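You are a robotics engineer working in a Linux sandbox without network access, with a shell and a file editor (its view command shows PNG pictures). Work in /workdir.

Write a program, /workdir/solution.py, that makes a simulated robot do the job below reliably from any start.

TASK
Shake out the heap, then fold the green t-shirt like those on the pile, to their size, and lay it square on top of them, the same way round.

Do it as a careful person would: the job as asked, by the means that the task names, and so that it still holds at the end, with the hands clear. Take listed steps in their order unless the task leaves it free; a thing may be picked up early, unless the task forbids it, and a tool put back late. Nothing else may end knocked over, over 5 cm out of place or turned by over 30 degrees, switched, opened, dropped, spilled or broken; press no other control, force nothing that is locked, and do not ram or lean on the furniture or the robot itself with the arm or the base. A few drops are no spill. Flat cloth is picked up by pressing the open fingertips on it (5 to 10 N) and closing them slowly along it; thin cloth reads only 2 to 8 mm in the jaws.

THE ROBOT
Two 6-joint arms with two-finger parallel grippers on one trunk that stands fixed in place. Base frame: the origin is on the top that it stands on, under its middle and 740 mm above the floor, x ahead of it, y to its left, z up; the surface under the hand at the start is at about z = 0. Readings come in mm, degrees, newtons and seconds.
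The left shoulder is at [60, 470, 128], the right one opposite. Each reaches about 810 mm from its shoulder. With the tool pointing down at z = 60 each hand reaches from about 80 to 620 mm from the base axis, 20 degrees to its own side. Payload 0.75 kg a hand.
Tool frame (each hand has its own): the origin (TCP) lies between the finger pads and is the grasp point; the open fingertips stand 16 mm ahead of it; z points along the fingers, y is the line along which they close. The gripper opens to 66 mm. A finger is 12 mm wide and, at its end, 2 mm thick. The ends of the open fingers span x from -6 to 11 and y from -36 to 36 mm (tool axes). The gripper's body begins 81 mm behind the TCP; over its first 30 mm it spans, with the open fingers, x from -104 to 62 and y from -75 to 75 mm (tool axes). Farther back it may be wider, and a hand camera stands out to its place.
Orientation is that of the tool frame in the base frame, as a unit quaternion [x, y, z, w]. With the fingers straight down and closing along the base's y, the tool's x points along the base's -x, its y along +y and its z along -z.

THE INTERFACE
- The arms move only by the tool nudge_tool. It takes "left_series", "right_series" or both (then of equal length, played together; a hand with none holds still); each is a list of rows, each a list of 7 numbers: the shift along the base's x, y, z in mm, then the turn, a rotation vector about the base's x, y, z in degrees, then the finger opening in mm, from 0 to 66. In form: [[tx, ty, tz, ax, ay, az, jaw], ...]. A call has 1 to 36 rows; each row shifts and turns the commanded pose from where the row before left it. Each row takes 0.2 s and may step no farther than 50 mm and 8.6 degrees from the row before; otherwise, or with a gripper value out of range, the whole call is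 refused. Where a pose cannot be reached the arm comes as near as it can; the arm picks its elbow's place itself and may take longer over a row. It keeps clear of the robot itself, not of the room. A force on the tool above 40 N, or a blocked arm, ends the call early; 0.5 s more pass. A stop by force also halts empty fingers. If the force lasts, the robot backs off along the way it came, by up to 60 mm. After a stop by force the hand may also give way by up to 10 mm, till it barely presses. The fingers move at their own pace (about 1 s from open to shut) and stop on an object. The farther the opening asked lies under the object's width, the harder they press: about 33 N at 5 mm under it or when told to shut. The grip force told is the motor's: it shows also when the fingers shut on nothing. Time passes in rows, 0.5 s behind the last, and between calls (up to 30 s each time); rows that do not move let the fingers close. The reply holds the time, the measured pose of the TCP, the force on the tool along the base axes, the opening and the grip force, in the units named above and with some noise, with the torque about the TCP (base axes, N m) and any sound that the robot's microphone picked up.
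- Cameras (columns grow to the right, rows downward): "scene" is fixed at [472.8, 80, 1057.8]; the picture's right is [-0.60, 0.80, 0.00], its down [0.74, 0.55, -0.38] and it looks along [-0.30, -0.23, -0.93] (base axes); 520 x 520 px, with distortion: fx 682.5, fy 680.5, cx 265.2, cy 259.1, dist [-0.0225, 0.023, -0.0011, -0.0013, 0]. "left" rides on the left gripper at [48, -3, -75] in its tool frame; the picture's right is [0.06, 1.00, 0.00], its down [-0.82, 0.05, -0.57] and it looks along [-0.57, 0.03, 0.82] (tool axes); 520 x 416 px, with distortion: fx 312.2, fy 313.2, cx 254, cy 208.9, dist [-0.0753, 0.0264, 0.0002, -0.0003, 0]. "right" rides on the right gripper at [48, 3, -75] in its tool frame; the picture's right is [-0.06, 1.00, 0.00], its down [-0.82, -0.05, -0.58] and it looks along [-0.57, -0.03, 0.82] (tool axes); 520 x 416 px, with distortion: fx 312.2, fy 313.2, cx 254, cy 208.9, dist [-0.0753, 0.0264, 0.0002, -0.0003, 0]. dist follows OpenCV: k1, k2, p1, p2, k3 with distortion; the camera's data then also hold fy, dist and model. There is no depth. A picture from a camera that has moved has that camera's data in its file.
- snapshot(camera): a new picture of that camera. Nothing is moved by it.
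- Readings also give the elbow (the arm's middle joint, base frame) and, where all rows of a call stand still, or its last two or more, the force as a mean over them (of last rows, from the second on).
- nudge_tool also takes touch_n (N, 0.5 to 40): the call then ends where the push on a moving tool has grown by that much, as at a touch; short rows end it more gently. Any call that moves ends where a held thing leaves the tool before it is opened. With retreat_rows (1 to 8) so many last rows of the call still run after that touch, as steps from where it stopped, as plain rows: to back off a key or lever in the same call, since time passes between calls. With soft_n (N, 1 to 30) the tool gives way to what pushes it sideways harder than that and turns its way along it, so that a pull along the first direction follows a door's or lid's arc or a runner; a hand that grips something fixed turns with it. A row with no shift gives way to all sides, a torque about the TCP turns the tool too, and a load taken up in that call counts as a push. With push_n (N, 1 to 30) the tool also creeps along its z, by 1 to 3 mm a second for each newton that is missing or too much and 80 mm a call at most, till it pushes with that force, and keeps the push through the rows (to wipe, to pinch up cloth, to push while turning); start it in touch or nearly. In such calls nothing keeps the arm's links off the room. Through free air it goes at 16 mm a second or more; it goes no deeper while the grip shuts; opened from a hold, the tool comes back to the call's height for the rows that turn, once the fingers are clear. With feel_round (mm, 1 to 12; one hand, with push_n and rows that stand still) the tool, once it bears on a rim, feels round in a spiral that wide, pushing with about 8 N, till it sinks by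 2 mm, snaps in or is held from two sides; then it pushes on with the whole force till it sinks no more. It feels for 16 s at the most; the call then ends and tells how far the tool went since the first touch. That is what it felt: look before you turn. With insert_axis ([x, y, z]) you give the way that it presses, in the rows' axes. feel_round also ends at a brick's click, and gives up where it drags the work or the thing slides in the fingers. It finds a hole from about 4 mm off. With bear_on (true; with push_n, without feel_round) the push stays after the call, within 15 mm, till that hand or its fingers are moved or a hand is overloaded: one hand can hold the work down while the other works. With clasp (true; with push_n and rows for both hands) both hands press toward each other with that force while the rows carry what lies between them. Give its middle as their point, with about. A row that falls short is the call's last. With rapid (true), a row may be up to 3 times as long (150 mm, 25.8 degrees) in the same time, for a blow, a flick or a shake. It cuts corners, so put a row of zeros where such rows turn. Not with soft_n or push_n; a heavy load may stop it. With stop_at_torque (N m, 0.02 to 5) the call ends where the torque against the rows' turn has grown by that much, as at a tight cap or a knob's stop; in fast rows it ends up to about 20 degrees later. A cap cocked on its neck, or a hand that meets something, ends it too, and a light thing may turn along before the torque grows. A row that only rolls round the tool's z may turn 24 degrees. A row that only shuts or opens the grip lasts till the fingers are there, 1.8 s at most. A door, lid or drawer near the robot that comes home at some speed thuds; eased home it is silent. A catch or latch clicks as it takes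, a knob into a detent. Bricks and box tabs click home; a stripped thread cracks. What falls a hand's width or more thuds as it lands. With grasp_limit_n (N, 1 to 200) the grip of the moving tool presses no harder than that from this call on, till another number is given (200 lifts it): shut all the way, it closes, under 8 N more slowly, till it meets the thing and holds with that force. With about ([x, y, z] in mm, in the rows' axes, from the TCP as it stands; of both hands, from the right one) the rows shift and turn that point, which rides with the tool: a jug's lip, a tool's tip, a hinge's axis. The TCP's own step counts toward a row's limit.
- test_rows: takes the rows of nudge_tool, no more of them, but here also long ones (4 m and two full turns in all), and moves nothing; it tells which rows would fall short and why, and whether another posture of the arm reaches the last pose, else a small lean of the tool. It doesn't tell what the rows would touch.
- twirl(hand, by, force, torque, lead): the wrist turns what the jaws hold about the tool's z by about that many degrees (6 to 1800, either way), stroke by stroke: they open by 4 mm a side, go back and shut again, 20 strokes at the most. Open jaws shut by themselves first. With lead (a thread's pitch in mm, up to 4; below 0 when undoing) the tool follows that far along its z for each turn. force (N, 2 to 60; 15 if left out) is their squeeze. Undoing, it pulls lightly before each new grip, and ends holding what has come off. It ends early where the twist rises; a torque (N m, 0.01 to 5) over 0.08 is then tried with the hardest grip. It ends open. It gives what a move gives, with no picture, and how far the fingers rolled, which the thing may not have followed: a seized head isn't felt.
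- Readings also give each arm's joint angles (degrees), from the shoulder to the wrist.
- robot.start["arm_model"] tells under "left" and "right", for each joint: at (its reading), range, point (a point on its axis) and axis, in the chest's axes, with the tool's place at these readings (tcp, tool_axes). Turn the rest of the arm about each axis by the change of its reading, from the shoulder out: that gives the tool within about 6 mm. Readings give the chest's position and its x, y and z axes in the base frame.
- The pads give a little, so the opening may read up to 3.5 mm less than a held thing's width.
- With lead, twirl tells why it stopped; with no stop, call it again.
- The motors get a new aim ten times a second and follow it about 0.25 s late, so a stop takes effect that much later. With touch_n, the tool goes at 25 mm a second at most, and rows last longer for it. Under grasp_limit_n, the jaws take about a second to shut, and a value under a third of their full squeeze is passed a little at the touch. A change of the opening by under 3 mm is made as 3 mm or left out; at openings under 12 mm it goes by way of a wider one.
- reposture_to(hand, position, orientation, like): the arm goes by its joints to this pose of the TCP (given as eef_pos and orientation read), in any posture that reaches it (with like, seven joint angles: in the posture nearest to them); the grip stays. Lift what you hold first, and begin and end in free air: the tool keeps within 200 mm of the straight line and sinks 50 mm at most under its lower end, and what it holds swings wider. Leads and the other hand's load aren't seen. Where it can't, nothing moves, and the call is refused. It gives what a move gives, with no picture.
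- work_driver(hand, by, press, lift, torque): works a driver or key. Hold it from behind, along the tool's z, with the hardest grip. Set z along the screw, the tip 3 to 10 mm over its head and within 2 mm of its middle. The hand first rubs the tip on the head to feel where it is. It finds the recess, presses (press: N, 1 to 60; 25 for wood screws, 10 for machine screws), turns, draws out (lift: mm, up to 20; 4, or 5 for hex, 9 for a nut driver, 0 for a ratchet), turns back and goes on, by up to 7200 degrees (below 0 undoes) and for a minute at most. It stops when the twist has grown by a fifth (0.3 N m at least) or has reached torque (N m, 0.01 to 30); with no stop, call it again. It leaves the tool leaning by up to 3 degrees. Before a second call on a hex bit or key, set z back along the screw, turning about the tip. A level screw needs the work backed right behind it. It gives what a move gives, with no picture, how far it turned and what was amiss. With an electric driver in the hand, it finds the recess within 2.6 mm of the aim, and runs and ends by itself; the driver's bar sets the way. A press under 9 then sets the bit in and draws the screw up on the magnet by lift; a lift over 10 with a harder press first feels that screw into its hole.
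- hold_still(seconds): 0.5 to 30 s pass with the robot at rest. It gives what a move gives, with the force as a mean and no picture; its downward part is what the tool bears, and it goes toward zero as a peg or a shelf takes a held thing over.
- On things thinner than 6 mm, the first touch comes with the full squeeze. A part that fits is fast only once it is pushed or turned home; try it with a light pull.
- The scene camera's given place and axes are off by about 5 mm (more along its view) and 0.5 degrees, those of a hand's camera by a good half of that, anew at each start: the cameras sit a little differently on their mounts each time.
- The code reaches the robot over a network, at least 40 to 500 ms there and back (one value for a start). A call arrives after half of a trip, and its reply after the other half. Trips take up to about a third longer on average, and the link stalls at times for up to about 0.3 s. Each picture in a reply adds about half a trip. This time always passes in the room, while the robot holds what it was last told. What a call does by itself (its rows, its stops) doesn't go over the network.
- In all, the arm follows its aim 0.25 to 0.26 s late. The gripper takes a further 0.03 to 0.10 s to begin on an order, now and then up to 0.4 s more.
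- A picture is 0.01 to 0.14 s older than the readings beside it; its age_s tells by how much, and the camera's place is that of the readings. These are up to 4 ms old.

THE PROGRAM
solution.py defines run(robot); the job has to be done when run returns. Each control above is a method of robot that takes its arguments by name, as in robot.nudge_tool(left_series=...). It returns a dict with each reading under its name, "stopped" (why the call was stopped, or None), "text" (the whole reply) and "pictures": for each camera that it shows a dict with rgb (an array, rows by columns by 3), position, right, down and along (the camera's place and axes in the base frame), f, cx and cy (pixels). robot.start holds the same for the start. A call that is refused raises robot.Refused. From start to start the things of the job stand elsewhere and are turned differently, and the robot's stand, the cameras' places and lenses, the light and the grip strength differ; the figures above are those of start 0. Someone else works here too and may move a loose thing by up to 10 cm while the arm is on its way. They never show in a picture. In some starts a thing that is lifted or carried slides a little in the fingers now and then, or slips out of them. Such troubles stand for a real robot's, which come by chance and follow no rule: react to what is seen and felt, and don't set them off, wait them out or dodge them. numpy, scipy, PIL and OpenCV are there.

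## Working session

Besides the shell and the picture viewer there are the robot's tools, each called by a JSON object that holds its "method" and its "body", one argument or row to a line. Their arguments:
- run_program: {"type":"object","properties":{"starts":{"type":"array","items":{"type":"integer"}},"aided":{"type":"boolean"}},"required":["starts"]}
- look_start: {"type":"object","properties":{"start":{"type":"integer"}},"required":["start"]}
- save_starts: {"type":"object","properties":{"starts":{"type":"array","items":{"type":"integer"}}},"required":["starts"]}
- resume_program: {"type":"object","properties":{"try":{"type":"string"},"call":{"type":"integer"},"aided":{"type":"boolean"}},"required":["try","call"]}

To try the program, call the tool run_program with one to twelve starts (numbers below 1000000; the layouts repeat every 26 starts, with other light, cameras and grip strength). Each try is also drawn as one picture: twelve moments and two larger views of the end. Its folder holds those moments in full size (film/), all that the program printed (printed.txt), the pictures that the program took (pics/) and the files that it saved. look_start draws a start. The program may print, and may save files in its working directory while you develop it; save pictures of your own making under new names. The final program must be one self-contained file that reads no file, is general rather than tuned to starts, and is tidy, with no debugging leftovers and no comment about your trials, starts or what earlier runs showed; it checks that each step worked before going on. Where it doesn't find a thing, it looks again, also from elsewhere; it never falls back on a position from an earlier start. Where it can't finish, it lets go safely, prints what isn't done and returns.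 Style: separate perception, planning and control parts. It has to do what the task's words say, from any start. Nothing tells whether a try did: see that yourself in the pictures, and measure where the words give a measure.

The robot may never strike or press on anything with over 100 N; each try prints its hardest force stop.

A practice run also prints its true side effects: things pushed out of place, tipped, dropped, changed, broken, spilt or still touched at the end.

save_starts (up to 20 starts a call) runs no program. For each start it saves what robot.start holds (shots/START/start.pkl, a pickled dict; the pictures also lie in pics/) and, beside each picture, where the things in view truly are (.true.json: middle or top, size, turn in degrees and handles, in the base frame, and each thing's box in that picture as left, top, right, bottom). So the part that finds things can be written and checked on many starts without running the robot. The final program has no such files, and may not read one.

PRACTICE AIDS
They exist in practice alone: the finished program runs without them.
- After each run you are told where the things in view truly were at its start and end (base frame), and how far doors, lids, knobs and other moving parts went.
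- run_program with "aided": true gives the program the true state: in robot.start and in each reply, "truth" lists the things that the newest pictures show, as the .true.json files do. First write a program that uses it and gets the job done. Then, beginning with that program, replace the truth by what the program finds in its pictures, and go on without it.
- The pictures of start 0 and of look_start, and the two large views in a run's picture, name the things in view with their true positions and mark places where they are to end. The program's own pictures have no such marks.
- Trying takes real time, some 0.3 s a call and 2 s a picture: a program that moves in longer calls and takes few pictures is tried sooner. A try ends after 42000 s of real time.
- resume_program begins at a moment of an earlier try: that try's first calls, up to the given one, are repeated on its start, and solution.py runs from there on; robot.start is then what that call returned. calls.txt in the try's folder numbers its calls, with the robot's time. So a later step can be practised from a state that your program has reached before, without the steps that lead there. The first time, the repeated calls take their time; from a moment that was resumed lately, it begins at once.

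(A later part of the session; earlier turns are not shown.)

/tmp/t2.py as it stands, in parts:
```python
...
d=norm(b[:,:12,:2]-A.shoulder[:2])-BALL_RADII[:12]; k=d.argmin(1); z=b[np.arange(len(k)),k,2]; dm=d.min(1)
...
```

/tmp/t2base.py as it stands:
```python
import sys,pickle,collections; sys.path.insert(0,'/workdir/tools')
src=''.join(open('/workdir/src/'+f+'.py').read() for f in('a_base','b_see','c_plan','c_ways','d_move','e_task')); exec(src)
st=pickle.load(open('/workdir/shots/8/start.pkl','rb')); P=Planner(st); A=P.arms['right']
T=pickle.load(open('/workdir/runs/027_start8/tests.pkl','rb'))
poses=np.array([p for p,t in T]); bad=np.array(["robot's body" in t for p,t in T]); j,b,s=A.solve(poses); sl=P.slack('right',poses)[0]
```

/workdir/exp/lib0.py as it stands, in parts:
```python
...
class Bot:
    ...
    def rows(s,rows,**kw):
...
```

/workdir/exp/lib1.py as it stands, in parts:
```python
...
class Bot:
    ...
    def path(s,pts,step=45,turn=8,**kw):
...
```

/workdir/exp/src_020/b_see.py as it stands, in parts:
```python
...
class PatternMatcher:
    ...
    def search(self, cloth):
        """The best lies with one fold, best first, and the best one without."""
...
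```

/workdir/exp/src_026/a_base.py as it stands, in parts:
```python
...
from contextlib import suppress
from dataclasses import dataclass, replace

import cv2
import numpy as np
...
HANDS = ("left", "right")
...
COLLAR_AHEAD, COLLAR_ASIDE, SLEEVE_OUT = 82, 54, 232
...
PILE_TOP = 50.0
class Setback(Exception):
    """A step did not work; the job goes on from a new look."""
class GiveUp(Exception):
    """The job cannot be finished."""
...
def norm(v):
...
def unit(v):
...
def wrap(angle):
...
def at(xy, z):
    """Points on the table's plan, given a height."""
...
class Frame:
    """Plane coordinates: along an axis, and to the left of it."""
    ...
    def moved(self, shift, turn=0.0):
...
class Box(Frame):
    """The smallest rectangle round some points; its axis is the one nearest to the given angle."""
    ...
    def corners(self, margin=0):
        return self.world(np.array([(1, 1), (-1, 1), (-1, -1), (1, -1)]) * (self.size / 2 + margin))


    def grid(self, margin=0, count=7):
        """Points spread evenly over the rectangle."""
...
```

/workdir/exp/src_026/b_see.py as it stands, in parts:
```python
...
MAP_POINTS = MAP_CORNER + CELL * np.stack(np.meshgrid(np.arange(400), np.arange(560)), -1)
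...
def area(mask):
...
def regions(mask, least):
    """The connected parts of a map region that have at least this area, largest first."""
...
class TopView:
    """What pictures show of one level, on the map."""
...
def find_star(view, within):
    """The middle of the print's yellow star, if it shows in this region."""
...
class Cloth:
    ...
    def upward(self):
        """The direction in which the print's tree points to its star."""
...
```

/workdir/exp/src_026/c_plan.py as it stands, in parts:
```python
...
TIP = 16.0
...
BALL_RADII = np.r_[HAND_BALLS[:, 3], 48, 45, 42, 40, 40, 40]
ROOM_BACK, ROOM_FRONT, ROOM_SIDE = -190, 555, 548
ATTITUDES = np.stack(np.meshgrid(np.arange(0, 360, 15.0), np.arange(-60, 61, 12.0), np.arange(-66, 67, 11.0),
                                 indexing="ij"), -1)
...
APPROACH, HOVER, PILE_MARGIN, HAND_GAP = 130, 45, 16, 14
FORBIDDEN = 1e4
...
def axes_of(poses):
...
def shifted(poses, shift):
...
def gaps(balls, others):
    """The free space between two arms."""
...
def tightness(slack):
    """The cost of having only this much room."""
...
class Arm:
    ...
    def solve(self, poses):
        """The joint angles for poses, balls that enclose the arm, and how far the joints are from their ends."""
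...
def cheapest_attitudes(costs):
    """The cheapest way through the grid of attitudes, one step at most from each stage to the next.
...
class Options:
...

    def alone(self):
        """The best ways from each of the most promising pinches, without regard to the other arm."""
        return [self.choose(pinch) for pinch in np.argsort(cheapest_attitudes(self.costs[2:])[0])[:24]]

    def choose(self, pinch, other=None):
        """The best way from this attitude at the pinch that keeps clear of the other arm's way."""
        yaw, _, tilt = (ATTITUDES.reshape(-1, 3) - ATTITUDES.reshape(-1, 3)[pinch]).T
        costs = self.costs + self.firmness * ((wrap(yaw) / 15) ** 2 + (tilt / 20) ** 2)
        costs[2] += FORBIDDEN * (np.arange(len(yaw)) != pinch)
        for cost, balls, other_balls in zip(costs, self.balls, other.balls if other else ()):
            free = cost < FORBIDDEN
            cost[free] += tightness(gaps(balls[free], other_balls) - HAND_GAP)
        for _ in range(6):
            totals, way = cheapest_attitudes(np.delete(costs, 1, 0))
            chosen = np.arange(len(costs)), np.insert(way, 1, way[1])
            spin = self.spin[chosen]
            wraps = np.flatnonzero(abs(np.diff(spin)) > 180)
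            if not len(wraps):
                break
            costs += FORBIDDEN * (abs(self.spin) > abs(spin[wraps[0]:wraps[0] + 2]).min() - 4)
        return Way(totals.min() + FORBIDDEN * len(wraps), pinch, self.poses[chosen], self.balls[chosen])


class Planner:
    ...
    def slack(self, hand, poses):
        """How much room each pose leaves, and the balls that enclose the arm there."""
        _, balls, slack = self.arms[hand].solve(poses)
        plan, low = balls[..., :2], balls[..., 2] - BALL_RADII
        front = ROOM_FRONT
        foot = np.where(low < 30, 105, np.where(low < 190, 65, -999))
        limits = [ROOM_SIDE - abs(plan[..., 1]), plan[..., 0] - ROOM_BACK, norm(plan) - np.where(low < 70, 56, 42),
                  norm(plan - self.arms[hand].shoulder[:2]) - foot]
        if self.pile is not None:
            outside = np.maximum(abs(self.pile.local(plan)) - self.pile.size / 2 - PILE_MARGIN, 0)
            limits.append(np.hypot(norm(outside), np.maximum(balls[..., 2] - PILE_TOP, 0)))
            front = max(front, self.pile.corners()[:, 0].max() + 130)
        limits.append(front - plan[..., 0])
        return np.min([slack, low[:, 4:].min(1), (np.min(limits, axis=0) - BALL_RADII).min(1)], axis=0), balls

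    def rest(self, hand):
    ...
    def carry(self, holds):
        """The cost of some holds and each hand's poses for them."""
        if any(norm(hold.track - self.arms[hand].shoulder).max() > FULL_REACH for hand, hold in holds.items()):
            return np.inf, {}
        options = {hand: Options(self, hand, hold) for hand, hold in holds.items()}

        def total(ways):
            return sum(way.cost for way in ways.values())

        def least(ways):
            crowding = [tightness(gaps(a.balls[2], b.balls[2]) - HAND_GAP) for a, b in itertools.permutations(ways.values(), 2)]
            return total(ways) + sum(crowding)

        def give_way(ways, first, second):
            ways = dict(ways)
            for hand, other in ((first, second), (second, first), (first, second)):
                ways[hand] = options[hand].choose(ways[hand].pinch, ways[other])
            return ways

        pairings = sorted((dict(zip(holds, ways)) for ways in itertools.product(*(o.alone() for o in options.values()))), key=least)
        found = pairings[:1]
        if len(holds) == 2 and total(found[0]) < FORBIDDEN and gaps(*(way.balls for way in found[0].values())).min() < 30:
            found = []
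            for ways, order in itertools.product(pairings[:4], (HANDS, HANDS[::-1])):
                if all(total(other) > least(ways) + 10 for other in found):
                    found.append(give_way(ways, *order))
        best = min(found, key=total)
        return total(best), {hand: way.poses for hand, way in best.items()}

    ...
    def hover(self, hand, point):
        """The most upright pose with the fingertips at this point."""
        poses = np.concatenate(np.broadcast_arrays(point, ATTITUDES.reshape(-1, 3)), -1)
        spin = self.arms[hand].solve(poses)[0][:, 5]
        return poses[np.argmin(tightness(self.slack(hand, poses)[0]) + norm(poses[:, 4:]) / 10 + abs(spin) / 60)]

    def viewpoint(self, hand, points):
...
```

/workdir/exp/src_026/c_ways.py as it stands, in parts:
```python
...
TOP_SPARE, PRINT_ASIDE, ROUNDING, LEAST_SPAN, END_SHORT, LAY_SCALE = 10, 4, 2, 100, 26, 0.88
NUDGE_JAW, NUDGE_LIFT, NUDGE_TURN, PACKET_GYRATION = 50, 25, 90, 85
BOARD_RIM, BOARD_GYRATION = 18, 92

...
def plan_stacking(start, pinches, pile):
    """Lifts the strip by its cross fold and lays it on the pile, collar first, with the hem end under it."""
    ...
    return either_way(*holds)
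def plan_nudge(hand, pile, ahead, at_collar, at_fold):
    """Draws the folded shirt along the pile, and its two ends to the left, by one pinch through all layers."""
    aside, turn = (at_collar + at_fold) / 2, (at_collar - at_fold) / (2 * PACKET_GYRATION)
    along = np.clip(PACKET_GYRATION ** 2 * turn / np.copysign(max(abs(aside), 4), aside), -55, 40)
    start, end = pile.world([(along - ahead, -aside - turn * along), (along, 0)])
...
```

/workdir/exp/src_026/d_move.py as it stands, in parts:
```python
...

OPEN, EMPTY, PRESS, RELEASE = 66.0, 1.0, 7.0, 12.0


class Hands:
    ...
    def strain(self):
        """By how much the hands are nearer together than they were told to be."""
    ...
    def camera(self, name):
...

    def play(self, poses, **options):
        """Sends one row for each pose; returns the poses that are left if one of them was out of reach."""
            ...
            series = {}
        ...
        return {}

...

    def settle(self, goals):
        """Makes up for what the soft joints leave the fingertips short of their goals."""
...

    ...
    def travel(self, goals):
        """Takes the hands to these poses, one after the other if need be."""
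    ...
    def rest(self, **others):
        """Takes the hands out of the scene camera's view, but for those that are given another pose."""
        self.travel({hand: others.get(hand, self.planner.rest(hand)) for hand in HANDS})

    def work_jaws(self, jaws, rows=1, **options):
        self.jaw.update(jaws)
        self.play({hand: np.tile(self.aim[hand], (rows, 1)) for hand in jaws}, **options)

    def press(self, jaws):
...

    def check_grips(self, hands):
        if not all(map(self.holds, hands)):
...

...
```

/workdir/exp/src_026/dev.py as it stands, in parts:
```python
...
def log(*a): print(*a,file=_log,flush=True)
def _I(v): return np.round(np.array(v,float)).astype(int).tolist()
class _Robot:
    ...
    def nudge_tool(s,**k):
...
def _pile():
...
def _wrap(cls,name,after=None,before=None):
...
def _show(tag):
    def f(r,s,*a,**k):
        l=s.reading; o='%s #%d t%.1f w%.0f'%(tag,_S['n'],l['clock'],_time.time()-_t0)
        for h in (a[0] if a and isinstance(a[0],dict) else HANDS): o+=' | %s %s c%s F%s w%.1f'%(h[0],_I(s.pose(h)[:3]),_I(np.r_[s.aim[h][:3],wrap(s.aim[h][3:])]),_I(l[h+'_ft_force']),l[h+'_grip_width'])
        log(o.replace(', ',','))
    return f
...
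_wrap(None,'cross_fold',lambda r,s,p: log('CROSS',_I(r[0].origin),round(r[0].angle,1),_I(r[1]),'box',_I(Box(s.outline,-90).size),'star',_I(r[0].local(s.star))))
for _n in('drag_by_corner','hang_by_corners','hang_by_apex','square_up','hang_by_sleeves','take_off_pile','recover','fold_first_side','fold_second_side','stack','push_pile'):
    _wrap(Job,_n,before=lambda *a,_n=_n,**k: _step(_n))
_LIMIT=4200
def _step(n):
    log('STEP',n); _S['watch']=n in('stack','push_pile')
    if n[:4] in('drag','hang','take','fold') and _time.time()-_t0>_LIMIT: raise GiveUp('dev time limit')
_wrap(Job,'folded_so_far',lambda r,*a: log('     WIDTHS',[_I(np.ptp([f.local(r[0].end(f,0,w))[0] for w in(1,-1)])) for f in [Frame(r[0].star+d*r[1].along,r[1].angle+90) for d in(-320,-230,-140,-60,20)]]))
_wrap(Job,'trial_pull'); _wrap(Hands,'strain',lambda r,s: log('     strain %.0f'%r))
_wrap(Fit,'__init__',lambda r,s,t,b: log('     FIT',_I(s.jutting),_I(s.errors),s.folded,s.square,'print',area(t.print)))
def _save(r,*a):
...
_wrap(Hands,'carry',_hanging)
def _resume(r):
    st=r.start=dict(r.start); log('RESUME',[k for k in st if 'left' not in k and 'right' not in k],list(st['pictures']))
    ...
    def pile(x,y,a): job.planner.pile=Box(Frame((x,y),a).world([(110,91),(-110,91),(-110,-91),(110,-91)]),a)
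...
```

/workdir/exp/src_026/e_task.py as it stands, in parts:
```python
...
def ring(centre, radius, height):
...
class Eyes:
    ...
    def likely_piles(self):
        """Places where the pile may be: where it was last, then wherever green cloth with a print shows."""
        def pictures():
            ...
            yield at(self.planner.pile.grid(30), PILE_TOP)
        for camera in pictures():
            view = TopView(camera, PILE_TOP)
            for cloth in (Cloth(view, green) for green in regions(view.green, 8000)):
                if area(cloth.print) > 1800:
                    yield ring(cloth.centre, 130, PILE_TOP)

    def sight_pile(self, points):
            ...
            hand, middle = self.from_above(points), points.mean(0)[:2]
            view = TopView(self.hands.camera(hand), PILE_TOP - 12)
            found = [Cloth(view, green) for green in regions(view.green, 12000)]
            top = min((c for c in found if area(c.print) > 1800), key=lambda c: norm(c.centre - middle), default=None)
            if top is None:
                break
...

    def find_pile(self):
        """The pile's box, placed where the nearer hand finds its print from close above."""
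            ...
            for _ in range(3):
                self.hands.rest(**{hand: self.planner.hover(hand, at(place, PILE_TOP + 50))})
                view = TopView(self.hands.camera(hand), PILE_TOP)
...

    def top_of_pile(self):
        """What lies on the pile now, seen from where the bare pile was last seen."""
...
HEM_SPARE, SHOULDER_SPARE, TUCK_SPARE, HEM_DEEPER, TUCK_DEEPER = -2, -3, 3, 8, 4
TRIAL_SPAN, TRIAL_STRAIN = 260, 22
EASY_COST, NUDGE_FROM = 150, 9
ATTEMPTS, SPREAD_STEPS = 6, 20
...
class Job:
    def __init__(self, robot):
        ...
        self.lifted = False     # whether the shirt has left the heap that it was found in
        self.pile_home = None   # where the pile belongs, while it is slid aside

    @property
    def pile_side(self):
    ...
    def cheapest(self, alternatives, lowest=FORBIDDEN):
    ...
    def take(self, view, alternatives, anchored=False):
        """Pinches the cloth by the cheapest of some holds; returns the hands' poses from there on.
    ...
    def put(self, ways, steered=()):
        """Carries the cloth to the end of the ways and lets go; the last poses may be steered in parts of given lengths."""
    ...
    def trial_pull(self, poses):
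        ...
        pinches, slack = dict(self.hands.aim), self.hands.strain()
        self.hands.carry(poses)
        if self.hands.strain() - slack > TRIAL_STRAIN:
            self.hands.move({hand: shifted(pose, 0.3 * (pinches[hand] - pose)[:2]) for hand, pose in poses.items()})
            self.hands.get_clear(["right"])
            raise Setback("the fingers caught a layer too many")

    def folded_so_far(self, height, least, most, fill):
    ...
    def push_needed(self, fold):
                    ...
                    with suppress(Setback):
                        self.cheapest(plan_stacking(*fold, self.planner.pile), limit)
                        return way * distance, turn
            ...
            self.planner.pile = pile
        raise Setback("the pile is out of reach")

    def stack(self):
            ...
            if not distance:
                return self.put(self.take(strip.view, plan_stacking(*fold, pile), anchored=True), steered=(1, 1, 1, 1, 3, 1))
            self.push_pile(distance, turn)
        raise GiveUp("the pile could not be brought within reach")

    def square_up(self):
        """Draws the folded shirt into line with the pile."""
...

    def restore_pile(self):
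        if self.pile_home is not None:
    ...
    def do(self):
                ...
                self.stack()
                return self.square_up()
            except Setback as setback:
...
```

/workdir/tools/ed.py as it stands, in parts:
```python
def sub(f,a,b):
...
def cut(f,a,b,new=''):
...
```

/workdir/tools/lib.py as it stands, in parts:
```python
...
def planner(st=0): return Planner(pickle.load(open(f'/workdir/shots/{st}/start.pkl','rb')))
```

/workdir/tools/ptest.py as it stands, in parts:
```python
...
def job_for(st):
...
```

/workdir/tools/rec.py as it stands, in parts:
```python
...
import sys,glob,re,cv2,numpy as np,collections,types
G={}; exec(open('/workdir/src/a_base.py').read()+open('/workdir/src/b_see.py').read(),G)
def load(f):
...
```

```bash
cp /tmp/t2base.py /tmp/t2.py; cat >> /tmp/t2.py <<'E'
from scipy.optimize import minimize
row=np.array([int((re.search(r'row (\d+)',t) or [0,0])[1]) for p,t in T]); good=np.array([t.startswith('every') for p,t in T]); bad&=row>=9
sh=np.array([float((re.search(r'short by ([\d.]+)',t) or [0,0])[1]) for p,t in T])
r=norm(b[:,:12,:2]-A.shoulder[:2]); z=b[:,:12,2]
def cyl(R,H):
    u,v=r-R,z-H; return np.hypot(np.maximum(u,0),np.maximum(v,0))+np.minimum(np.maximum(u,v),0)
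def S(x): return (np.minimum(cyl(*x[:2]),cyl(*x[2:4]))-BALL_RADII[:12]-(x[4:][[0,0,1,1,2,2,3,4,5,6,7,8]] if len(x)>4 else 0)).min(1)
def loss(x): s=S(x)/3; return np.logaddexp(0,-s[good]).sum()+np.logaddexp(0,s[bad]).sum()+0.005*(x[4:]**2).sum()
for x0 in([110,80,70,160],[110,80,70,160]+[0]*9):
    x=minimize(loss,np.array(x0,float),method='Powell').x; s=S(x); print(np.round(x),round(loss(x)),'bad missed',[(s[bad]>m).sum() for m in(0,5,10,15)],'good lost',[(s[good]<m).sum() for m in(0,5,10,15)],bad.sum(),good.sum())
E
python /tmp/t2.py | cut -c1-900 | sed 's/np.int64//g'
```

```text
[118.  83.  54. 163.] 320 bad missed [(40), (24), (17), (11)] good lost [(38), (73), (101), (138)] 321 615
[116.  84.  57. 162.   3.   9.  -6.   1. -14. -10.  -5.  -8.  -3.] 281 bad missed [(32), (24), (20), (11)] good lost [(40), (66), (97), (140)] 321 615
```

```bash
cd /workdir; sed -n '/    def ends/,/^def register/p' src/b_see.py | head -70; grep -n "^def \|^class " src/b_see.py; cat tools/fake.py | cut -c1-210
```

```text
    def ends(self):
        """Frames on the middle of the hem and of the collar, if both lie open between the spread sleeves; or None."""
        across = np.subtract(*self.sleeve_tips())
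        chest = Frame(self.star, heading(self.upward() - unit(across) * (unit(across) @ self.upward())))
        hem, collar = self.hem(chest), self.collar(chest.angle)
        shoulders = [chest.local(self.end(chest, aside, 1))[0] for aside in (95, -95)]
        return (hem, collar) if hem and collar and min(shoulders) > 26 else None


class Fit:
    """How a folded shirt lies on the box of the bare pile, seen from above together with that."""

    def __init__(self, top, box):
        local, half = box.local(top.outline), box.size / 2 + 4
        along, across = local.T
        parts = [(along, half[0])] + [(across[end * (along - along.mean()) >= 0], half[1]) for end in (1, -1)]
        # What juts out at both ends, to both sides of the collar's half, and to both sides of the fold's half.
        self.jutting = np.maximum([(part.max() - edge, -part.min() - edge) for part, edge in parts], 0)
        self.errors = self.jutting @ (1, -1) * np.where(self.jutting.min(1) > 0, 0.5, (0.6, 0.8, 0.8))
        self.folded = (top.star is not None and norm(box.local(top.star) - (half[0] - COLLAR_AHEAD, 0)) < 65
                       and area(top.print) > 2500 and top.upward() @ box.along > 0.8
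                       and area(top.mask) > 0.76 * Box(top.outline, 0).size.prod())
        self.square = self.folded and self.jutting.max() < 25 and self.jutting.sum(1).max() < 35


def local_offset(camera, view, focus, expected):
    """Where the view has the cloth's edges near the focus less where a hand camera has them, and how many agree."""
    rays = camera.cloth_edge_rays()
    rays = rays[rays[:, 2] < -0.5 * norm(rays)]
    points = (camera.position + rays * ((view.height - camera.position[2]) / rays[:, 2:]))[:, :2] + expected
    points = points[sample(grow(view.seen, -4), points) > 0.5]
    distance = norm(points - focus)
    if np.count_nonzero(distance < 90) < 8:
        return expected, 0.0
    weight = np.exp(-((distance - distance.min()) / max(32, 1.2 * distance.min())) ** 2)
    weight /= weight.sum()
    shifts = np.array(list(itertools.product(np.arange(-39, 40, 1.5), repeat=2)))
    errors = abs(sample(view.edge_distance(), points + shifts[:, None]).reshape(len(shifts), -1))
    best = np.argmin(np.log1p((errors / 2.5) ** 2) @ weight + (norm(shifts) / 26) ** 2)
    return expected + shifts[best], (errors[best] < 5) @ weight


def register(camera, tip, view, focus):
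8:def disc(radius):
13:def grow(mask, radius):
19:def area(mask):
23:def regions(mask, least):
30:def outline_of(mask):
35:def region_of(polygon):
41:def sample(layer, points):
46:def is_green(rgb):
52:def yellowness(rgb):
57:def behind_fingers(u, v):
62:class Camera:
101:class TopView:
125:def find_star(view, within):
131:class Cloth:
247:class Fit:
263:def local_offset(camera, view, focus, expected):
280:def register(camera, tip, view, focus):
"""fake.py starts...: kinematic stand-in with drawn pictures and an ideal cloth, to catch errors before a real try"""
import sys,json,pickle,numpy as np,os,time,cv2
from scipy.spatial.transform import Rotation as Rot
from geo import project
class Fake:
    class Refused(Exception): pass
    def __init__(s,st,G):
        s.G=G; s.start=pickle.load(open(f'/workdir/shots/{st}/start.pkl','rb')); T={}; s.rng=np.random.default_rng(st+int(os.environ.get('SEED',0))*1000)
        for k in range(st%26,46,26):
          for c in ['scene','left','right']:
            for t in json.load(open(f'/workdir/shots/{k}/pics/000_{c}.true.json'))['things']:
                key=t['name']+('top' if t['name'].startswith('folded') and t['centre'][2]>30 else '')
                if k==st or key not in T: T[key]=t
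        s.T=T; s.start['truth']=list(T.values()); s.l=dict(s.start); s.l['text']='clock: 0'; s.mount={}
        for h in('left','right'):
            R=Rot.from_quat(s.l[h+'_orientation']).as_matrix(); p=s.start['pictures'][h]
            s.mount[h]=((np.array(p['position'])-s.l[h+'_eef_pos'])@R,np.array([p[k] for k in('right','down','along')])@R)
        t=T['green t-shirt']; a,b=np.array(t['own_corners'])[2:,:2]; F=G['Frame']((a+b)/2,G['heading'](a-b))
        s.polys=[F.world([(125,0),(60,40),(30,75),(-30,75),(-60,40),(-125,0),(-60,-40),(0,-60),(60,-40)])]; s.marks=[]; s.z=3
        p=T['folded green t-shirttop']; s.pile=G['Frame'](p['centre'][:2],p['yaw']+90); s.B=p['centre'][1]<0; s.shakes=0; s.worst=99; s.gap=99; s.sides=0
        for n in [n for n in G if n.startswith('plan_') and n!='plan_lay_down']:
            def g(*a,_f=G[n],_n=n,**k): s.op=(_n,a); return _f(*a,**k)
            G[n]=g
        J=G['Job'].__init__
        def init(j,r): J(j,r); s.job=j
        G['Job'].__init__=init
    def apply(s):
        n,a=s.op; G=s.G; s.marks=[]; N=lambda *v: s.rng.normal(size=len(v))*v*float(os.environ.get('NOISE',1))
        F=G['Frame']; sym=lambda h:h+[(x,-y) for x,y in h[::-1]]
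        def marks(f): s.marks=[(f.world([(255,32),(338,0),(255,-32)]),(250,250,250)),(f.world([(338,7),(338,-7),(352,-7),(352,7.)]),(240,215,40))]
        if n=='plan_hang' and a[2].shakes==2:
            g=a[1]; f=F(g.world((-335,0))+N(6,8),g.angle+N(2)[0]); s.polys=[f.world(sym([(170,153),(280,160),(295,190),(325,235),(388,125),(410,80),(430,55),(419,25)]))]; marks(f); s.f=f
        elif n=='plan_hang' and a[0][0].thinnest:
            g=a[1]; f=F(g.origin,-90+N(2)[0]); s.f=f=F(f.world((-200,92))+N(4,4),f.angle); s.polys=[f.world([(0,153),(260,160),(257,188),(317,235),(388,125),(410,80),(430,55),(419,0),(430,-55),(403,-93),(0,-93)
        elif n=='plan_hang':
            g=a[1]; T=lambda P:g.world([(-y,x-252) for x,y in P]); s.polys=[T([(0,0),(161,204),(138,219),(138,296),(269,282),(350,270),(435,201),(463,124),(504,0)])]; s.sides+=1
            if s.sides%2==0: q=T([(339,170),(339-63,170-78)]); u=G['unit'](q[0]-q[1]); marks(F(q[0]-345*u,G['heading'](u)))
        elif n=='plan_drag': p=s.job.hands.aim[s.last][:2]; d=s.job.pile_side; s.polys=[p+np.array([(0,-15*d),(60,200*d),(50,330*d),(0,470*d),(-50,300*d)])]
        elif n=='plan_tuck': s.polys=[s.f.world([(0,93),(403,93),(430,55),(419,0),(430,-55),(403,-93),(0,-93)])]; marks(s.f)
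        elif n in('plan_stacking','plan_nudge'): s.polys=[]
    def nudge_tool(s,**k):
        s.l=dict(s.l); B={}; done=False; G=s.G
        for h in('left','right'):
            rows=k.get(h+'_series'); P=[]
            def pose():
                R=Rot.from_quat([s.l[h+'_orientation']]).as_matrix(); return G['poses_of'](s.l[h+'_eef_pos']+16*R[:,:,2],R)[0]
            if rows:
                assert len(rows)<=36; f=3 if k.get('rapid') else 1; n=len(rows)
                for r in rows:
                    assert np.linalg.norm(r[:3])<=50*f and np.linalg.norm(r[3:6])<=8.6*f and 0<=r[6]<=66,r
                    if s.l[h+'_grip_width']==5 and r[6]>5: done=True; s.last=h
                    s.l[h+'_eef_pos']=list(np.array(s.l[h+'_eef_pos'])+r[:3]); s.l[h+'_orientation']=list((Rot.from_rotvec(r[3:6],degrees=True)*Rot.from_quat(s.l[h+'_orientation'])).as_quat()); s.l[h+'_grip_wid
            s.l[h+'_joint angles']=np.insert(s.job.planner.arms[h].solve(pose())[0][0],2,0)*([-1,1,-1,1,-1,1,-1] if h=='left' else 1)
            m,B[h]=s.job.planner.slack(h,P or [pose()])
            if rows and s.l['clock']>0:
                s.worst=min(s.worst,m.min())
                if m.min()<-5: G['log']('FAKE slack',h,m.min().round(),np.round(P[m.argmin()]))
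        g=G['gaps'](B['left'],B['right']).min(); s.gap=min(s.gap,g)
        if g<5: G['log']('FAKE gap',g)
        if k.get('rapid'):
            s.shakes+=1
            if s.shakes==int(os.environ.get('SLIP',0)): s.l[os.environ.get('HAND','left')+'_grip_width']=0
        if done: s.apply()
        if hasattr(s,'op') and s.op[0]=='plan_push': s.pile=G['slid'](s.pile,*s.op[1][2:]); s.op=('pushed',)
        s.l['clock']+=.2*n+.5
        return s.l
    def snapshot(s,camera):
        p=dict(s.start['pictures'][camera]); at=s.G['at']
        if camera!='scene':
            R=Rot.from_quat(s.l[camera+'_orientation']).as_matrix(); o,A=s.mount[camera]
            p['position']=s.l[camera+'_eef_pos']+R@o; p['right'],p['down'],p['along']=A@R.T
        H,W=p['rgb'].shape[:2]; uv=np.stack(np.meshgrid(np.arange(W),np.arange(H)),-1).astype(float)
        n=cv2.undistortPoints(uv.reshape(-1,1,2),np.array([[p['f'],0,p['cx']],[0,p['fy'],p['cy']],[0,0,1]]),np.array(p['dist'],float)).reshape(H,W,2)
        ray=at(n,1.)@np.array([p[k] for k in('right','down','along')]); im=np.full((H,W,3),185,np.uint8); o=np.array(p['position']); g=(50,110,60)
        for z,items in((s.z,[(q,g) for q in s.polys]+s.marks),(50,[(s.pile.world([(-108,88),(86,88),(108,50),(98,0),(108,-50),(86,-88),(-108,-88)]),g),(s.pile.world([(-70,38),(25,0),(-70,-38)]),(250,250,250)),(
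            tex=np.zeros((1400,1400,3),np.uint8)
            for q,c in items: cv2.fillPoly(tex,[np.round(q+700).astype(np.int32)],c)
            w=(o[:2]+ray[...,:2]*((z-o[2])/np.minimum(ray[...,2:],-1e-3))+700).astype(np.float32); L=cv2.remap(tex,w,None,cv2.INTER_NEAREST); m=L.any(-1); im[m]=L[m]
        if camera!='scene': im[s.G['behind_fingers'](n[...,0]*.95,n[...,1]-.02)]=25
        p['rgb']=im; cv2.imwrite(camera+'.png',im[...,::-1])
        return {'pictures':{camera:p}}
if __name__=='__main__':
    for st in sys.argv[1:]:
        os.makedirs('/tmp/fk/'+st,exist_ok=True); os.chdir('/tmp/fk/'+st)
        G={'__name__':'__main__'}; exec(compile(open('/workdir/solution.py').read(),'/workdir/solution.py','exec'),G)
        t=time.time()
        try: r=Fake(int(st),G)
        except KeyError as e: print(st,'no truth',e); continue
        G['run'](r)
        print(st,'t %.0f cpu %.0f slack %.0f gap %.0f'%(r.l['clock'],time.time()-t,r.worst,r.gap),r.op[0] if hasattr(r,'op') else '',[l.strip()[:90] for l in open('log.txt') if 'SETBACK' in l or 'FAKE' in l][:3
```

```bash
cd /workdir/tools; cat > /tmp/e1.py <<'E'
import sys; sys.path.insert(0,'/workdir/tools')
from ed import *
# --- control
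cut('d_move.py','    def play(self','    def settle(self','''    def rows(self, hand, poses):
        poses = np.vstack([self.aim[hand], poses])
        axes = axes_of(poses)
        turns = Rotation.from_matrix(axes[1:] @ np.swapaxes(axes[:-1], 1, 2)).as_rotvec(degrees=True)
        shifts = np.diff(poses[:, :3] - TIP * axes[:, :, 2], axis=0)
        return np.c_[shifts, turns, np.full(len(shifts), self.jaw[hand])].tolist()

    def play(self, poses, **options):
        """Sends one row for each pose. A hand that falls short of one goes on from there, and catches up by degrees."""
        while any(map(len, poses.values())):
            series = {hand + "_series": self.rows(hand, way[:MOST_ROWS]) for hand, way in poses.items()}
            self.reading = self.robot.nudge_tool(**series, **options)
            if self.reading["stopped"]:
                self.aim.update({hand: self.pose(hand) for hand in poses})
                raise Setback(self.reading["stopped"])
            shortfalls = re.findall(r"(left|right) hand out of reach\\D*(\\d+).*?short by ([\\d.]+)", self.reading["text"])
            done = min((int(row) for _, row, _ in shortfalls), default=MOST_ROWS)
            self.aim.update({hand: way[:done][-1] for hand, way in poses.items()})
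            poses = {hand: way[done:] for hand, way in poses.items()}
            for hand, _, gap in shortfalls:
                miss = self.pose(hand) - self.aim[hand]
                miss = np.r_[float(gap) * unit(miss[:3]), wrap(miss[3:])]
                made_up = np.arange(1, len(poses[hand]) + 1) / max(norm(miss[:3]) / 3, norm(miss[3:]) / 0.6, 1)
                self.aim[hand] = self.aim[hand] + miss
                poses[hand] = poses[hand] + miss * np.maximum(1 - made_up, 0)[:, None]
            if any(float(gap) > 40 for _, _, gap in shortfalls):
                raise Setback("a pose was out of reach")

    def move(self, waypoints, step=44.0, **options):
        """Goes through the waypoints together, by this many mm a row at most."""
        ways = {hand: np.vstack([self.aim[hand], way]) for hand, way in waypoints.items()}
        lengths = []
        for way in ways.values():
            way[:, 3] = np.unwrap(way[:, 3], period=360)
            axes = Rotation.from_matrix(axes_of(way))
            turns = np.degrees((axes[1:] * axes[:-1].inv()).magnitude())
            lengths += [norm(np.diff(way[:, :3], axis=0)) / step, turns / 7.5]
        clock = np.r_[0, np.cumsum(np.max(lengths, axis=0) + 1e-6)]
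        ticks = np.linspace(0, clock[-1], int(clock[-1]) + 2)[1:]
        self.play({hand: np.transpose([np.interp(ticks, clock, column) for column in way.T])
                   for hand, way in ways.items()}, **options)

''')
sub('d_move.py','OPEN, EMPTY, PRESS, RELEASE = 66.0, 1.0, 7.0, 12.0\n','OPEN, EMPTY, PRESS, RELEASE = 66.0, 1.0, 7.0, 12.0\nMOST_ROWS, FULL_GRIP = 36, 200\n')
sub('d_move.py','''        self.travel({hand: others.get(hand, self.planner.rest(hand)) for hand in HANDS})
''','''        self.travel({hand: others.get(hand, self.planner.rest(hand)) for hand in HANDS})
        for hand in set(HANDS) - set(others):
            astray = self.aim[hand] - self.pose(hand)
            if norm(astray[:3]) > 18 or norm(wrap(astray[3:])) > 5:
                self.aim[hand] = shifted(self.pose(hand), (0, 0, 7))
''')
# --- planning
sub('c_plan.py','''        foot = np.where(low < 30, 105, np.where(low < 190, 65, -999))
        limits = [ROOM_SIDE - abs(plan[..., 1]), plan[..., 0] - ROOM_BACK, norm(plan) - np.where(low < 70, 56, 42),
                  norm(plan - self.arms[hand].shoulder[:2]) - foot]
        if self.pile is not None:
            outside = np.maximum(abs(self.pile.local(plan)) - self.pile.size / 2 - PILE_MARGIN, 0)
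            limits.append(np.hypot(norm(outside), np.maximum(balls[..., 2] - PILE_TOP, 0)))
''','''
        def beyond(beside, top):
            return np.hypot(np.maximum(beside, 0), np.maximum(balls[..., 2] - top, 0))

        limits = [ROOM_SIDE - abs(plan[..., 1]), plan[..., 0] - ROOM_BACK, norm(plan) - np.where(low < 70, 56, 42)]
        limits += [beyond(norm(plan - self.arms[hand].shoulder[:2]) - radius, top) for radius, top in ARM_FOOT]
        if self.pile is not None:
            limits.append(beyond(norm(np.maximum(abs(self.pile.local(plan)) - self.pile.size / 2 - PILE_MARGIN, 0)), PILE_TOP))
''')
sub('c_plan.py','ROOM_BACK, ROOM_FRONT, ROOM_SIDE =','ARM_FOOT = (118, 84), (58, 165)  # cylinders under a shoulder: radius and height\nROOM_BACK, ROOM_FRONT, ROOM_SIDE =')
cut('c_plan.py','    def alone(self)','    def choose(self','''    def pinches(self):
        """The most promising attitudes at the pinch, and what the ways from them cost at least."""
        totals = cheapest_attitudes(self.costs[2:])[0]
        best = np.argsort(totals)[:80]
        return best, totals[best]

''')
cut('c_plan.py','        def total(ways)','        def give_way','''        pinches, costs = zip(*(option.pinches() for option in options.values()))
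        crowding = np.zeros(len(pinches[0]))
        if len(holds) == 2:
            one, other = (option.balls[2, choice] for option, choice in zip(options.values(), pinches))
            crowding = 2 * tightness(gaps(one[:, None], other) - HAND_GAP)

        @cache
        def alone(hand, pinch):
            return options[hand].choose(pinch)

        def total(ways):
            return sum(way.cost for way in ways.values())

''')
cut('c_plan.py','        pairings = sorted(','        best = min(found, key=total)','''        pairings = []
        for index in zip(*np.unravel_index(np.argsort(sum(np.ix_(*costs)) + crowding, axis=None)[:100], crowding.shape)):
            ways = {hand: alone(hand, choice[i]) for hand, choice, i in zip(holds, pinches, index)}
            pairings.append((total(ways) + crowding[index], ways))
        pairings.sort(key=lambda pairing: pairing[0])
        found = [pairings[0][1]]
        if len(holds) == 2 and total(found[0]) < FORBIDDEN and gaps(*(way.balls for way in found[0].values())).min() < 30:
            found = []
            for (least, ways), order in itertools.product(pairings[:4], (HANDS, HANDS[::-1])):
                if all(total(other) > least + 10 for other in found):
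                    found.append(give_way(ways, *order))
''')
sub('a_base.py','from dataclasses import dataclass, replace\n','from dataclasses import dataclass, replace\nfrom functools import cache\n')
sub('a_base.py','(self.size / 2 + margin))\n\n\n    def grid','(self.size / 2 + margin))\n\n    def grid')
cut('c_ways.py','def plan_nudge',None,'\n')
sub('c_ways.py','NUDGE_JAW, NUDGE_LIFT, NUDGE_TURN, PACKET_GYRATION = 50, 25, 90, 85\n','')
# --- perception
cut('b_see.py','class Fit:','def local_offset','''def printed_things(camera, height):
    """The green things with a print on top that a picture shows."""
    view = TopView(camera, height)
    return [cloth for cloth in (Cloth(view, green) for green in regions(view.green, 8000)) if area(cloth.print) > 1800]


class Fit:
    """How a folded shirt lies on the box of the bare pile, seen from above together with that."""

    def __init__(self, top, box):
        local, half = box.local(top.outline), box.size / 2 + 4
        jutting = np.maximum([local.max(0) - half, -local.min(0) - half], 0)
        self.folded = (top.star is not None and area(top.print) > 2500 and top.upward() @ box.along > 0.8
                       and area(top.mask) > 0.76 * Box(top.outline, 0).size.prod())
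        self.square = (self.folded and norm(box.local(top.star) - (half[0] - COLLAR_AHEAD, 0)) < 36
                       and jutting.max() < 22 and jutting.sum(0).max() < 36)
        self.shift = (jutting[0] - jutting[1]) * 0.7 if self.folded else np.zeros(2)


''')
# --- task
sub('e_task.py','''        for camera in pictures():
            view = TopView(camera, PILE_TOP)
            for cloth in (Cloth(view, green) for green in regions(view.green, 8000)):
                if area(cloth.print) > 1800:
                    yield ring(cloth.centre, 130, PILE_TOP)
''','''        for camera in pictures():
            for cloth in printed_things(camera, PILE_TOP):
                yield ring(cloth.centre, 130, PILE_TOP)
''')
sub('e_task.py','''            view = TopView(self.hands.camera(hand), PILE_TOP - 12)
            found = [Cloth(view, green) for green in regions(view.green, 12000)]
            top = min((c for c in found if area(c.print) > 1800), key=lambda c: norm(c.centre - middle), default=None)
''','''            found = printed_things(self.hands.camera(hand), PILE_TOP - 12)
            top = min(found, key=lambda cloth: norm(cloth.centre - middle), default=None)
''')
cut('e_task.py','    def find_pile(self)','    def top_of_pile','''    def star_under(self, hand, place):
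        """Where a hand finds the star on the pile from close above this place; None if it cannot."""
        for _ in range(3):
            cost, pose = self.planner.hover(hand, at(place, PILE_TOP + 50))
            if cost >= FORBIDDEN:
                break
            self.hands.rest(**{hand: pose})
            view = TopView(self.hands.camera(hand), PILE_TOP)
            expected, place = place, find_star(view, view.seen & (norm(MAP_POINTS - place) < 90))
            if place is None or norm(place - expected) < 20:
                return place
        return None

    def find_pile(self):
        """The pile's box. As every camera is a little off, it is placed by the mean of those that see its print."""
        for sighting in filter(None, map(self.sight_pile, self.likely_piles())):
            box, stars, turn = sighting.box, [], 0
            self.planner.pile = box
            for hand in HANDS[::1 if box.origin[1] > 0 else -1]:
                with suppress(Setback):
                    star = self.star_under(hand, stars[0] if stars else sighting.top.star)
                    stars += [] if star is None else [star]
            self.hands.rest()
            for top in printed_things(self.hands.camera("scene"), PILE_TOP):
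                if top.star is not None and norm(top.star - sighting.top.star) < 70:
                    stars.append(top.star)
                    whole = Box(top.outline, box.angle)
                    if len(top.hidden) < 100 and abs(whole.size - box.size).max() < 20:
                        turn = 0.8 * (whole.angle - box.angle)
            if stars:
                self.sighting = sighting
                return box.moved(np.sum(stars - sighting.top.star, axis=0) / (len(stars) + 0.3), turn)
        raise GiveUp("the pile was not found")

''')
sub('c_plan.py','''        """The most upright pose with the fingertips at this point."""
        poses = np.concatenate(np.broadcast_arrays(point, ATTITUDES.reshape(-1, 3)), -1)
        spin = self.arms[hand].solve(poses)[0][:, 5]
        return poses[np.argmin(tightness(self.slack(hand, poses)[0]) + norm(poses[:, 4:]) / 10 + abs(spin) / 60)]
''','''        """The cost and the pose from which the hand's camera sees this point from close above, just past the fingertips."""
        attitudes = ATTITUDES.reshape(-1, 3)
        axes = axes_of(np.c_[0 * attitudes, attitudes])
        poses = np.c_[point + (0, 0, 20) - 35 * axes[:, :, 2], attitudes]
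        sight = poses[:, :3] + axes @ self.mounts[hand][0] - point
        slant = norm(sight[:, :2]) / np.maximum(sight[:, 2], 1)
        spin = self.arms[hand].solve(poses)[0][:, 5]
        cost = tightness(self.slack(hand, poses)[0]) + norm(poses[:, 4:]) / 10 + abs(spin) / 60 + 5 * slant + FORBIDDEN * (slant > 0.9)
        return cost.min(), poses[np.argmin(cost)]
''')
sub('e_task.py','at(place, PILE_TOP + 50))','at(place, PILE_TOP))')
cut('e_task.py','    def square_up(self)','    def restore_pile','''    def check_pile(self):
        fit = Fit(self.eyes.top_of_pile(), self.eyes.sighting.box)
        self.drift += fit.shift
        if not fit.square:
            raise Setback("the shirt does not lie neatly on the pile")

''')
sub('e_task.py','return self.square_up()','return self.check_pile()')
sub('e_task.py','EASY_COST, NUDGE_FROM = 150, 9','EASY_COST = 150')
sub('e_task.py','''while it is slid aside
''','''while it is slid aside
        self.drift = np.zeros(2)  # how far off its aim the shirt has come to lie on the pile, in the pile's axes
''')
sub('e_task.py','''                return self.put(self.take(strip.view, plan_stacking(*fold, pile), anchored=True), steered=(1, 1, 1, 1, 3, 1))
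''','''                plan = plan_stacking(*fold, pile.moved(-self.drift @ pile.axes))
                return self.put(self.take(strip.view, plan, anchored=True), steered=(1, 1, 1, 1, 3, 1))
''')
sub('e_task.py','self.cheapest(plan_stacking(*fold, self.planner.pile), limit)','self.cheapest(plan_stacking(*fold, self.planner.pile.moved(-self.drift @ pile.axes)), limit)')
cut('e_task.py','        self.hands.carry(poses)\n        if self.hands.strain()','            self.hands.move({hand: shifted(pose, 0.3','''        self.hands.carry(poses)
        for force in LOOSE_GRIPS:
            if self.hands.strain() - slack > TRIAL_STRAIN:
                self.hands.loosen("right", force)
        if self.hands.strain() - slack > TRIAL_STRAIN:
''')
sub('e_task.py','TRIAL_SPAN, TRIAL_STRAIN = 260, 22','TRIAL_SPAN, TRIAL_STRAIN, LOOSE_GRIPS = 260, 22, (12, 6, 3)')
sub('d_move.py','    def check_grips(self','''    def loosen(self, hand, force):
        """Eases a grip to this force for a moment."""
        try:
            self.work_jaws({hand: 0}, rows=4, grasp_limit_n=force)
        finally:
            self.work_jaws({hand: 0}, grasp_limit_n=FULL_GRIP)

    def check_grips(self''')
sub('dev.py',"'square_up',","'check_pile',")
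sub('dev.py',"_I(s.jutting),_I(s.errors)","_I(s.shift)")
sub('dev.py',"_wrap(Job,'trial_pull')","_wrap(Eyes,'star_under',lambda r,s,h,p: log('     star',h,None if r is None else _I(r if not _pile() else Frame(*_pile()).local(r)),_I(s.hands.aim[h][3:])))\n_wrap(None,'printed_things',lambda r,c,z: c.on_hand or not _pile() or [log('     star scene',_I(Frame(*_pile()).local(t.star)),_I(Box(t.outline,_pile()[1]).angle-_pile()[1]),len(t.hidden)) for t in r if t.star is not None and norm(t.star-_pile()[0])<80])\n_wrap(Job,'trial_pull')")
sub('dev.py',"l[h+'_grip_width'])\n        log","l[h+'_grip_width'])+('/%.0f'%l[h+'_finger_force'] if tag=='  shut' else '')\n        log")
E
python /tmp/e1.py && python make.py && export OMP_NUM_THREADS=1 && (python ptest.py 1 8 21 7 15 19 & python ptest.py 0 2 9 22 23 24; wait) | sed 's/, /,/g'
```

```text
[]
0 [375,288,-170] fold [235,-88] push [60,-18] cost 41
     l (0,0,11) (0,-36,24) (-98,-12,35) (-98,-12,35)
     r (0,0,-44) (0,60,-57) (-98,-12,-68) (-98,-24,-68)
2 [293,265,174] fold [235,-88] push [0,0] cost 52
     l (0,0,11) (0,-36,24) (-96,-24,35) (-96,-24,35)
     r (0,0,-44) (0,60,-57) (-81,-12,-67) (-96,-24,-68)
9 [329,292,175] fold [235,-88] push [30,-9] cost 53
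     l (0,0,11) (0,-36,24) (-104,-12,35) (-104,-12,35)
     r (0,0,-44) (0,36,-46) (-89,-48,-78) (-104,-36,-68)
22 [408,308,177] fold [235,-88] push [75,-11] cost 47
     l (0,0,11) (0,-36,24) (-104,-12,35) (-104,-12,35)
     r (0,0,-44) (0,60,-57) (-89,0,-67) (-104,-24,-68)
23 [278,294,171] fold [235,-88] push [0,0] cost 61
     l (0,0,11) (0,-36,24) (-99,-12,35) (-99,-12,35)
     r (0,0,-44) (0,60,-57) (-84,-24,-78) (-99,-24,-68)
24 [363,242,172] fold [235,-88] push [0,0] cost 44
     l (0,0,11) (0,-36,24) (-98,-12,35) (-98,-12,35)
     r (0,0,-44) (0,60,-57) (-98,-12,-68) (-98,-24,-68)
1 [80,-240,-10] fold [275,102] push [0,0] cost 116
     l (0,0,-22) (0,-48,-46) (80,-12,-57) (65,12,-45)
     r (0,0,22) (0,36,35) (80,36,46) (95,60,34)
8 [32,-204,8] fold [275,102] push [0,0] cost 175
     l (-180,0,44) (-165,36,56) (-82,-36,57) (-97,-60,45)
     r (0,0,22) (15,12,34) (68,-60,10) (98,-36,46)
21 [53,-236,9] fold [275,102] push [0,0] cost 182
     l (0,0,-33) (0,-48,-46) (84,0,-56) (69,36,-43)
     r (0,0,22) (0,36,35) (99,60,46) (114,60,34)
7 [202,-261,-6] fold [275,102] push [0,0] cost 52
     l (0,0,-33) (0,-48,-46) (84,-48,-57) (84,24,-57)
     r (0,0,22) (0,12,35) (84,12,46) (84,24,46)
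15 [167,-267,-4] fold [275,102] push [0,0] cost 62
     l (0,0,-33) (0,-48,-46) (86,-36,-57) (86,24,-57)
     r (0,0,22) (0,12,35) (86,12,46) (86,36,35)
19 [133,-251,-1] fold [275,102] push [0,0] cost 75
     l (0,0,-22) (0,-48,-46) (89,-12,-57) (89,24,-46)
     r (0,0,22) (0,12,35) (89,24,46) (89,48,35)
```

```bash
cd /workdir/tools; cat > /tmp/e1.py <<'E'
import sys; sys.path.insert(0,'/workdir/tools')
from ed import *
sub('dev.py',"def _resume(r):","""_DROP=None
def _drop(r,s,*a,**k):
    global _DROP
    if _DROP and _S.get('step')==_DROP[0] and min(s.aim[h][2] for h in _DROP[1:])>150:
        hs=_DROP[1:]; _DROP=None; log('DROP',hs); s.work_jaws(dict.fromkeys(hs,25),rows=3); s.work_jaws(dict.fromkeys(hs,0),rows=3)
_wrap(Hands,'carry',_drop)
def _resume(r):""")
sub('dev.py',"    log('STEP',n);","    log('STEP',n); _S['step']=n;")
sub('e_task.py','''        raise Setback("the pile is out of reach")''','''        self.drift[:] = 0
        raise Setback("the pile is out of reach")''')
E
python /tmp/e1.py; python make.py; export OMP_NUM_THREADS=1; cat > /tmp/t4.py <<'E'
import sys; sys.path.insert(0,'/workdir/tools')
from ptest import *
rng=np.random.default_rng(0)
for st in map(int,sys.argv[1:]):
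    out=[]
    for k in range(12):
        j=job_for(st); p=j.planner.pile=j.planner.pile.moved(rng.normal(size=2)*8,rng.normal()*2)
        fold=Frame((265,102)+rng.normal(size=2)*10,90+rng.normal()*2),np.array([54,-46])+rng.normal(size=2)*3
        out.append(int(min(j.planner.carry(h)[0] for h in plan_stacking(*fold,p))))
    print(st,out)
E
(python /tmp/t4.py 8 21 1 & python fake.py 2 21 22; wait)
```

```text
[]
2 t 139 cpu 27 slack 6 gap 31 plan_stacking []
21 t 129 cpu 29 slack -4 gap 15 plan_stacking []
22 t 152 cpu 25 slack -12 gap 34 pushed ['FAKE slack left -12.0 [447. 408.  10. -95.  -0.  11.]', 'FAKE slack left -12.0 [ 409.  147.    9. -100.   -0.  -22.]']
8 [158, 133, 173, 167, 175, 185, 162, 144, 557, 184, 137, 172]
21 [158, 165, 164, 161, 182, 130, 162, 173, 514, 130, 179, 160]
1 [112, 477, 116, 145, 126, 106, 464, 480, 127, 110, 133, 106]
```

```bash
cd /workdir/tools; sed -i 's/^_LIMIT=4200/_LIMIT=5400/' ../src/dev.py; python make.py 8=0 21=0 27=0 2=0 13=0 "28=_DROP=('hang_by_sleeves','left','right')" "29=_DROP=('hang_by_sleeves','right')" "30=_DROP=('fold_first_side','left')" "31=_DROP=('fold_first_side','left','right')" "33=_DROP=('hang_by_sleeves','left','right')" "32=_DROP=('stack','right')" "35=_DROP=('fold_first_side','right')"
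```

```text
[8, 21, 27, 2, 13, 28, 29, 30, 31, 33, 32, 35]
```

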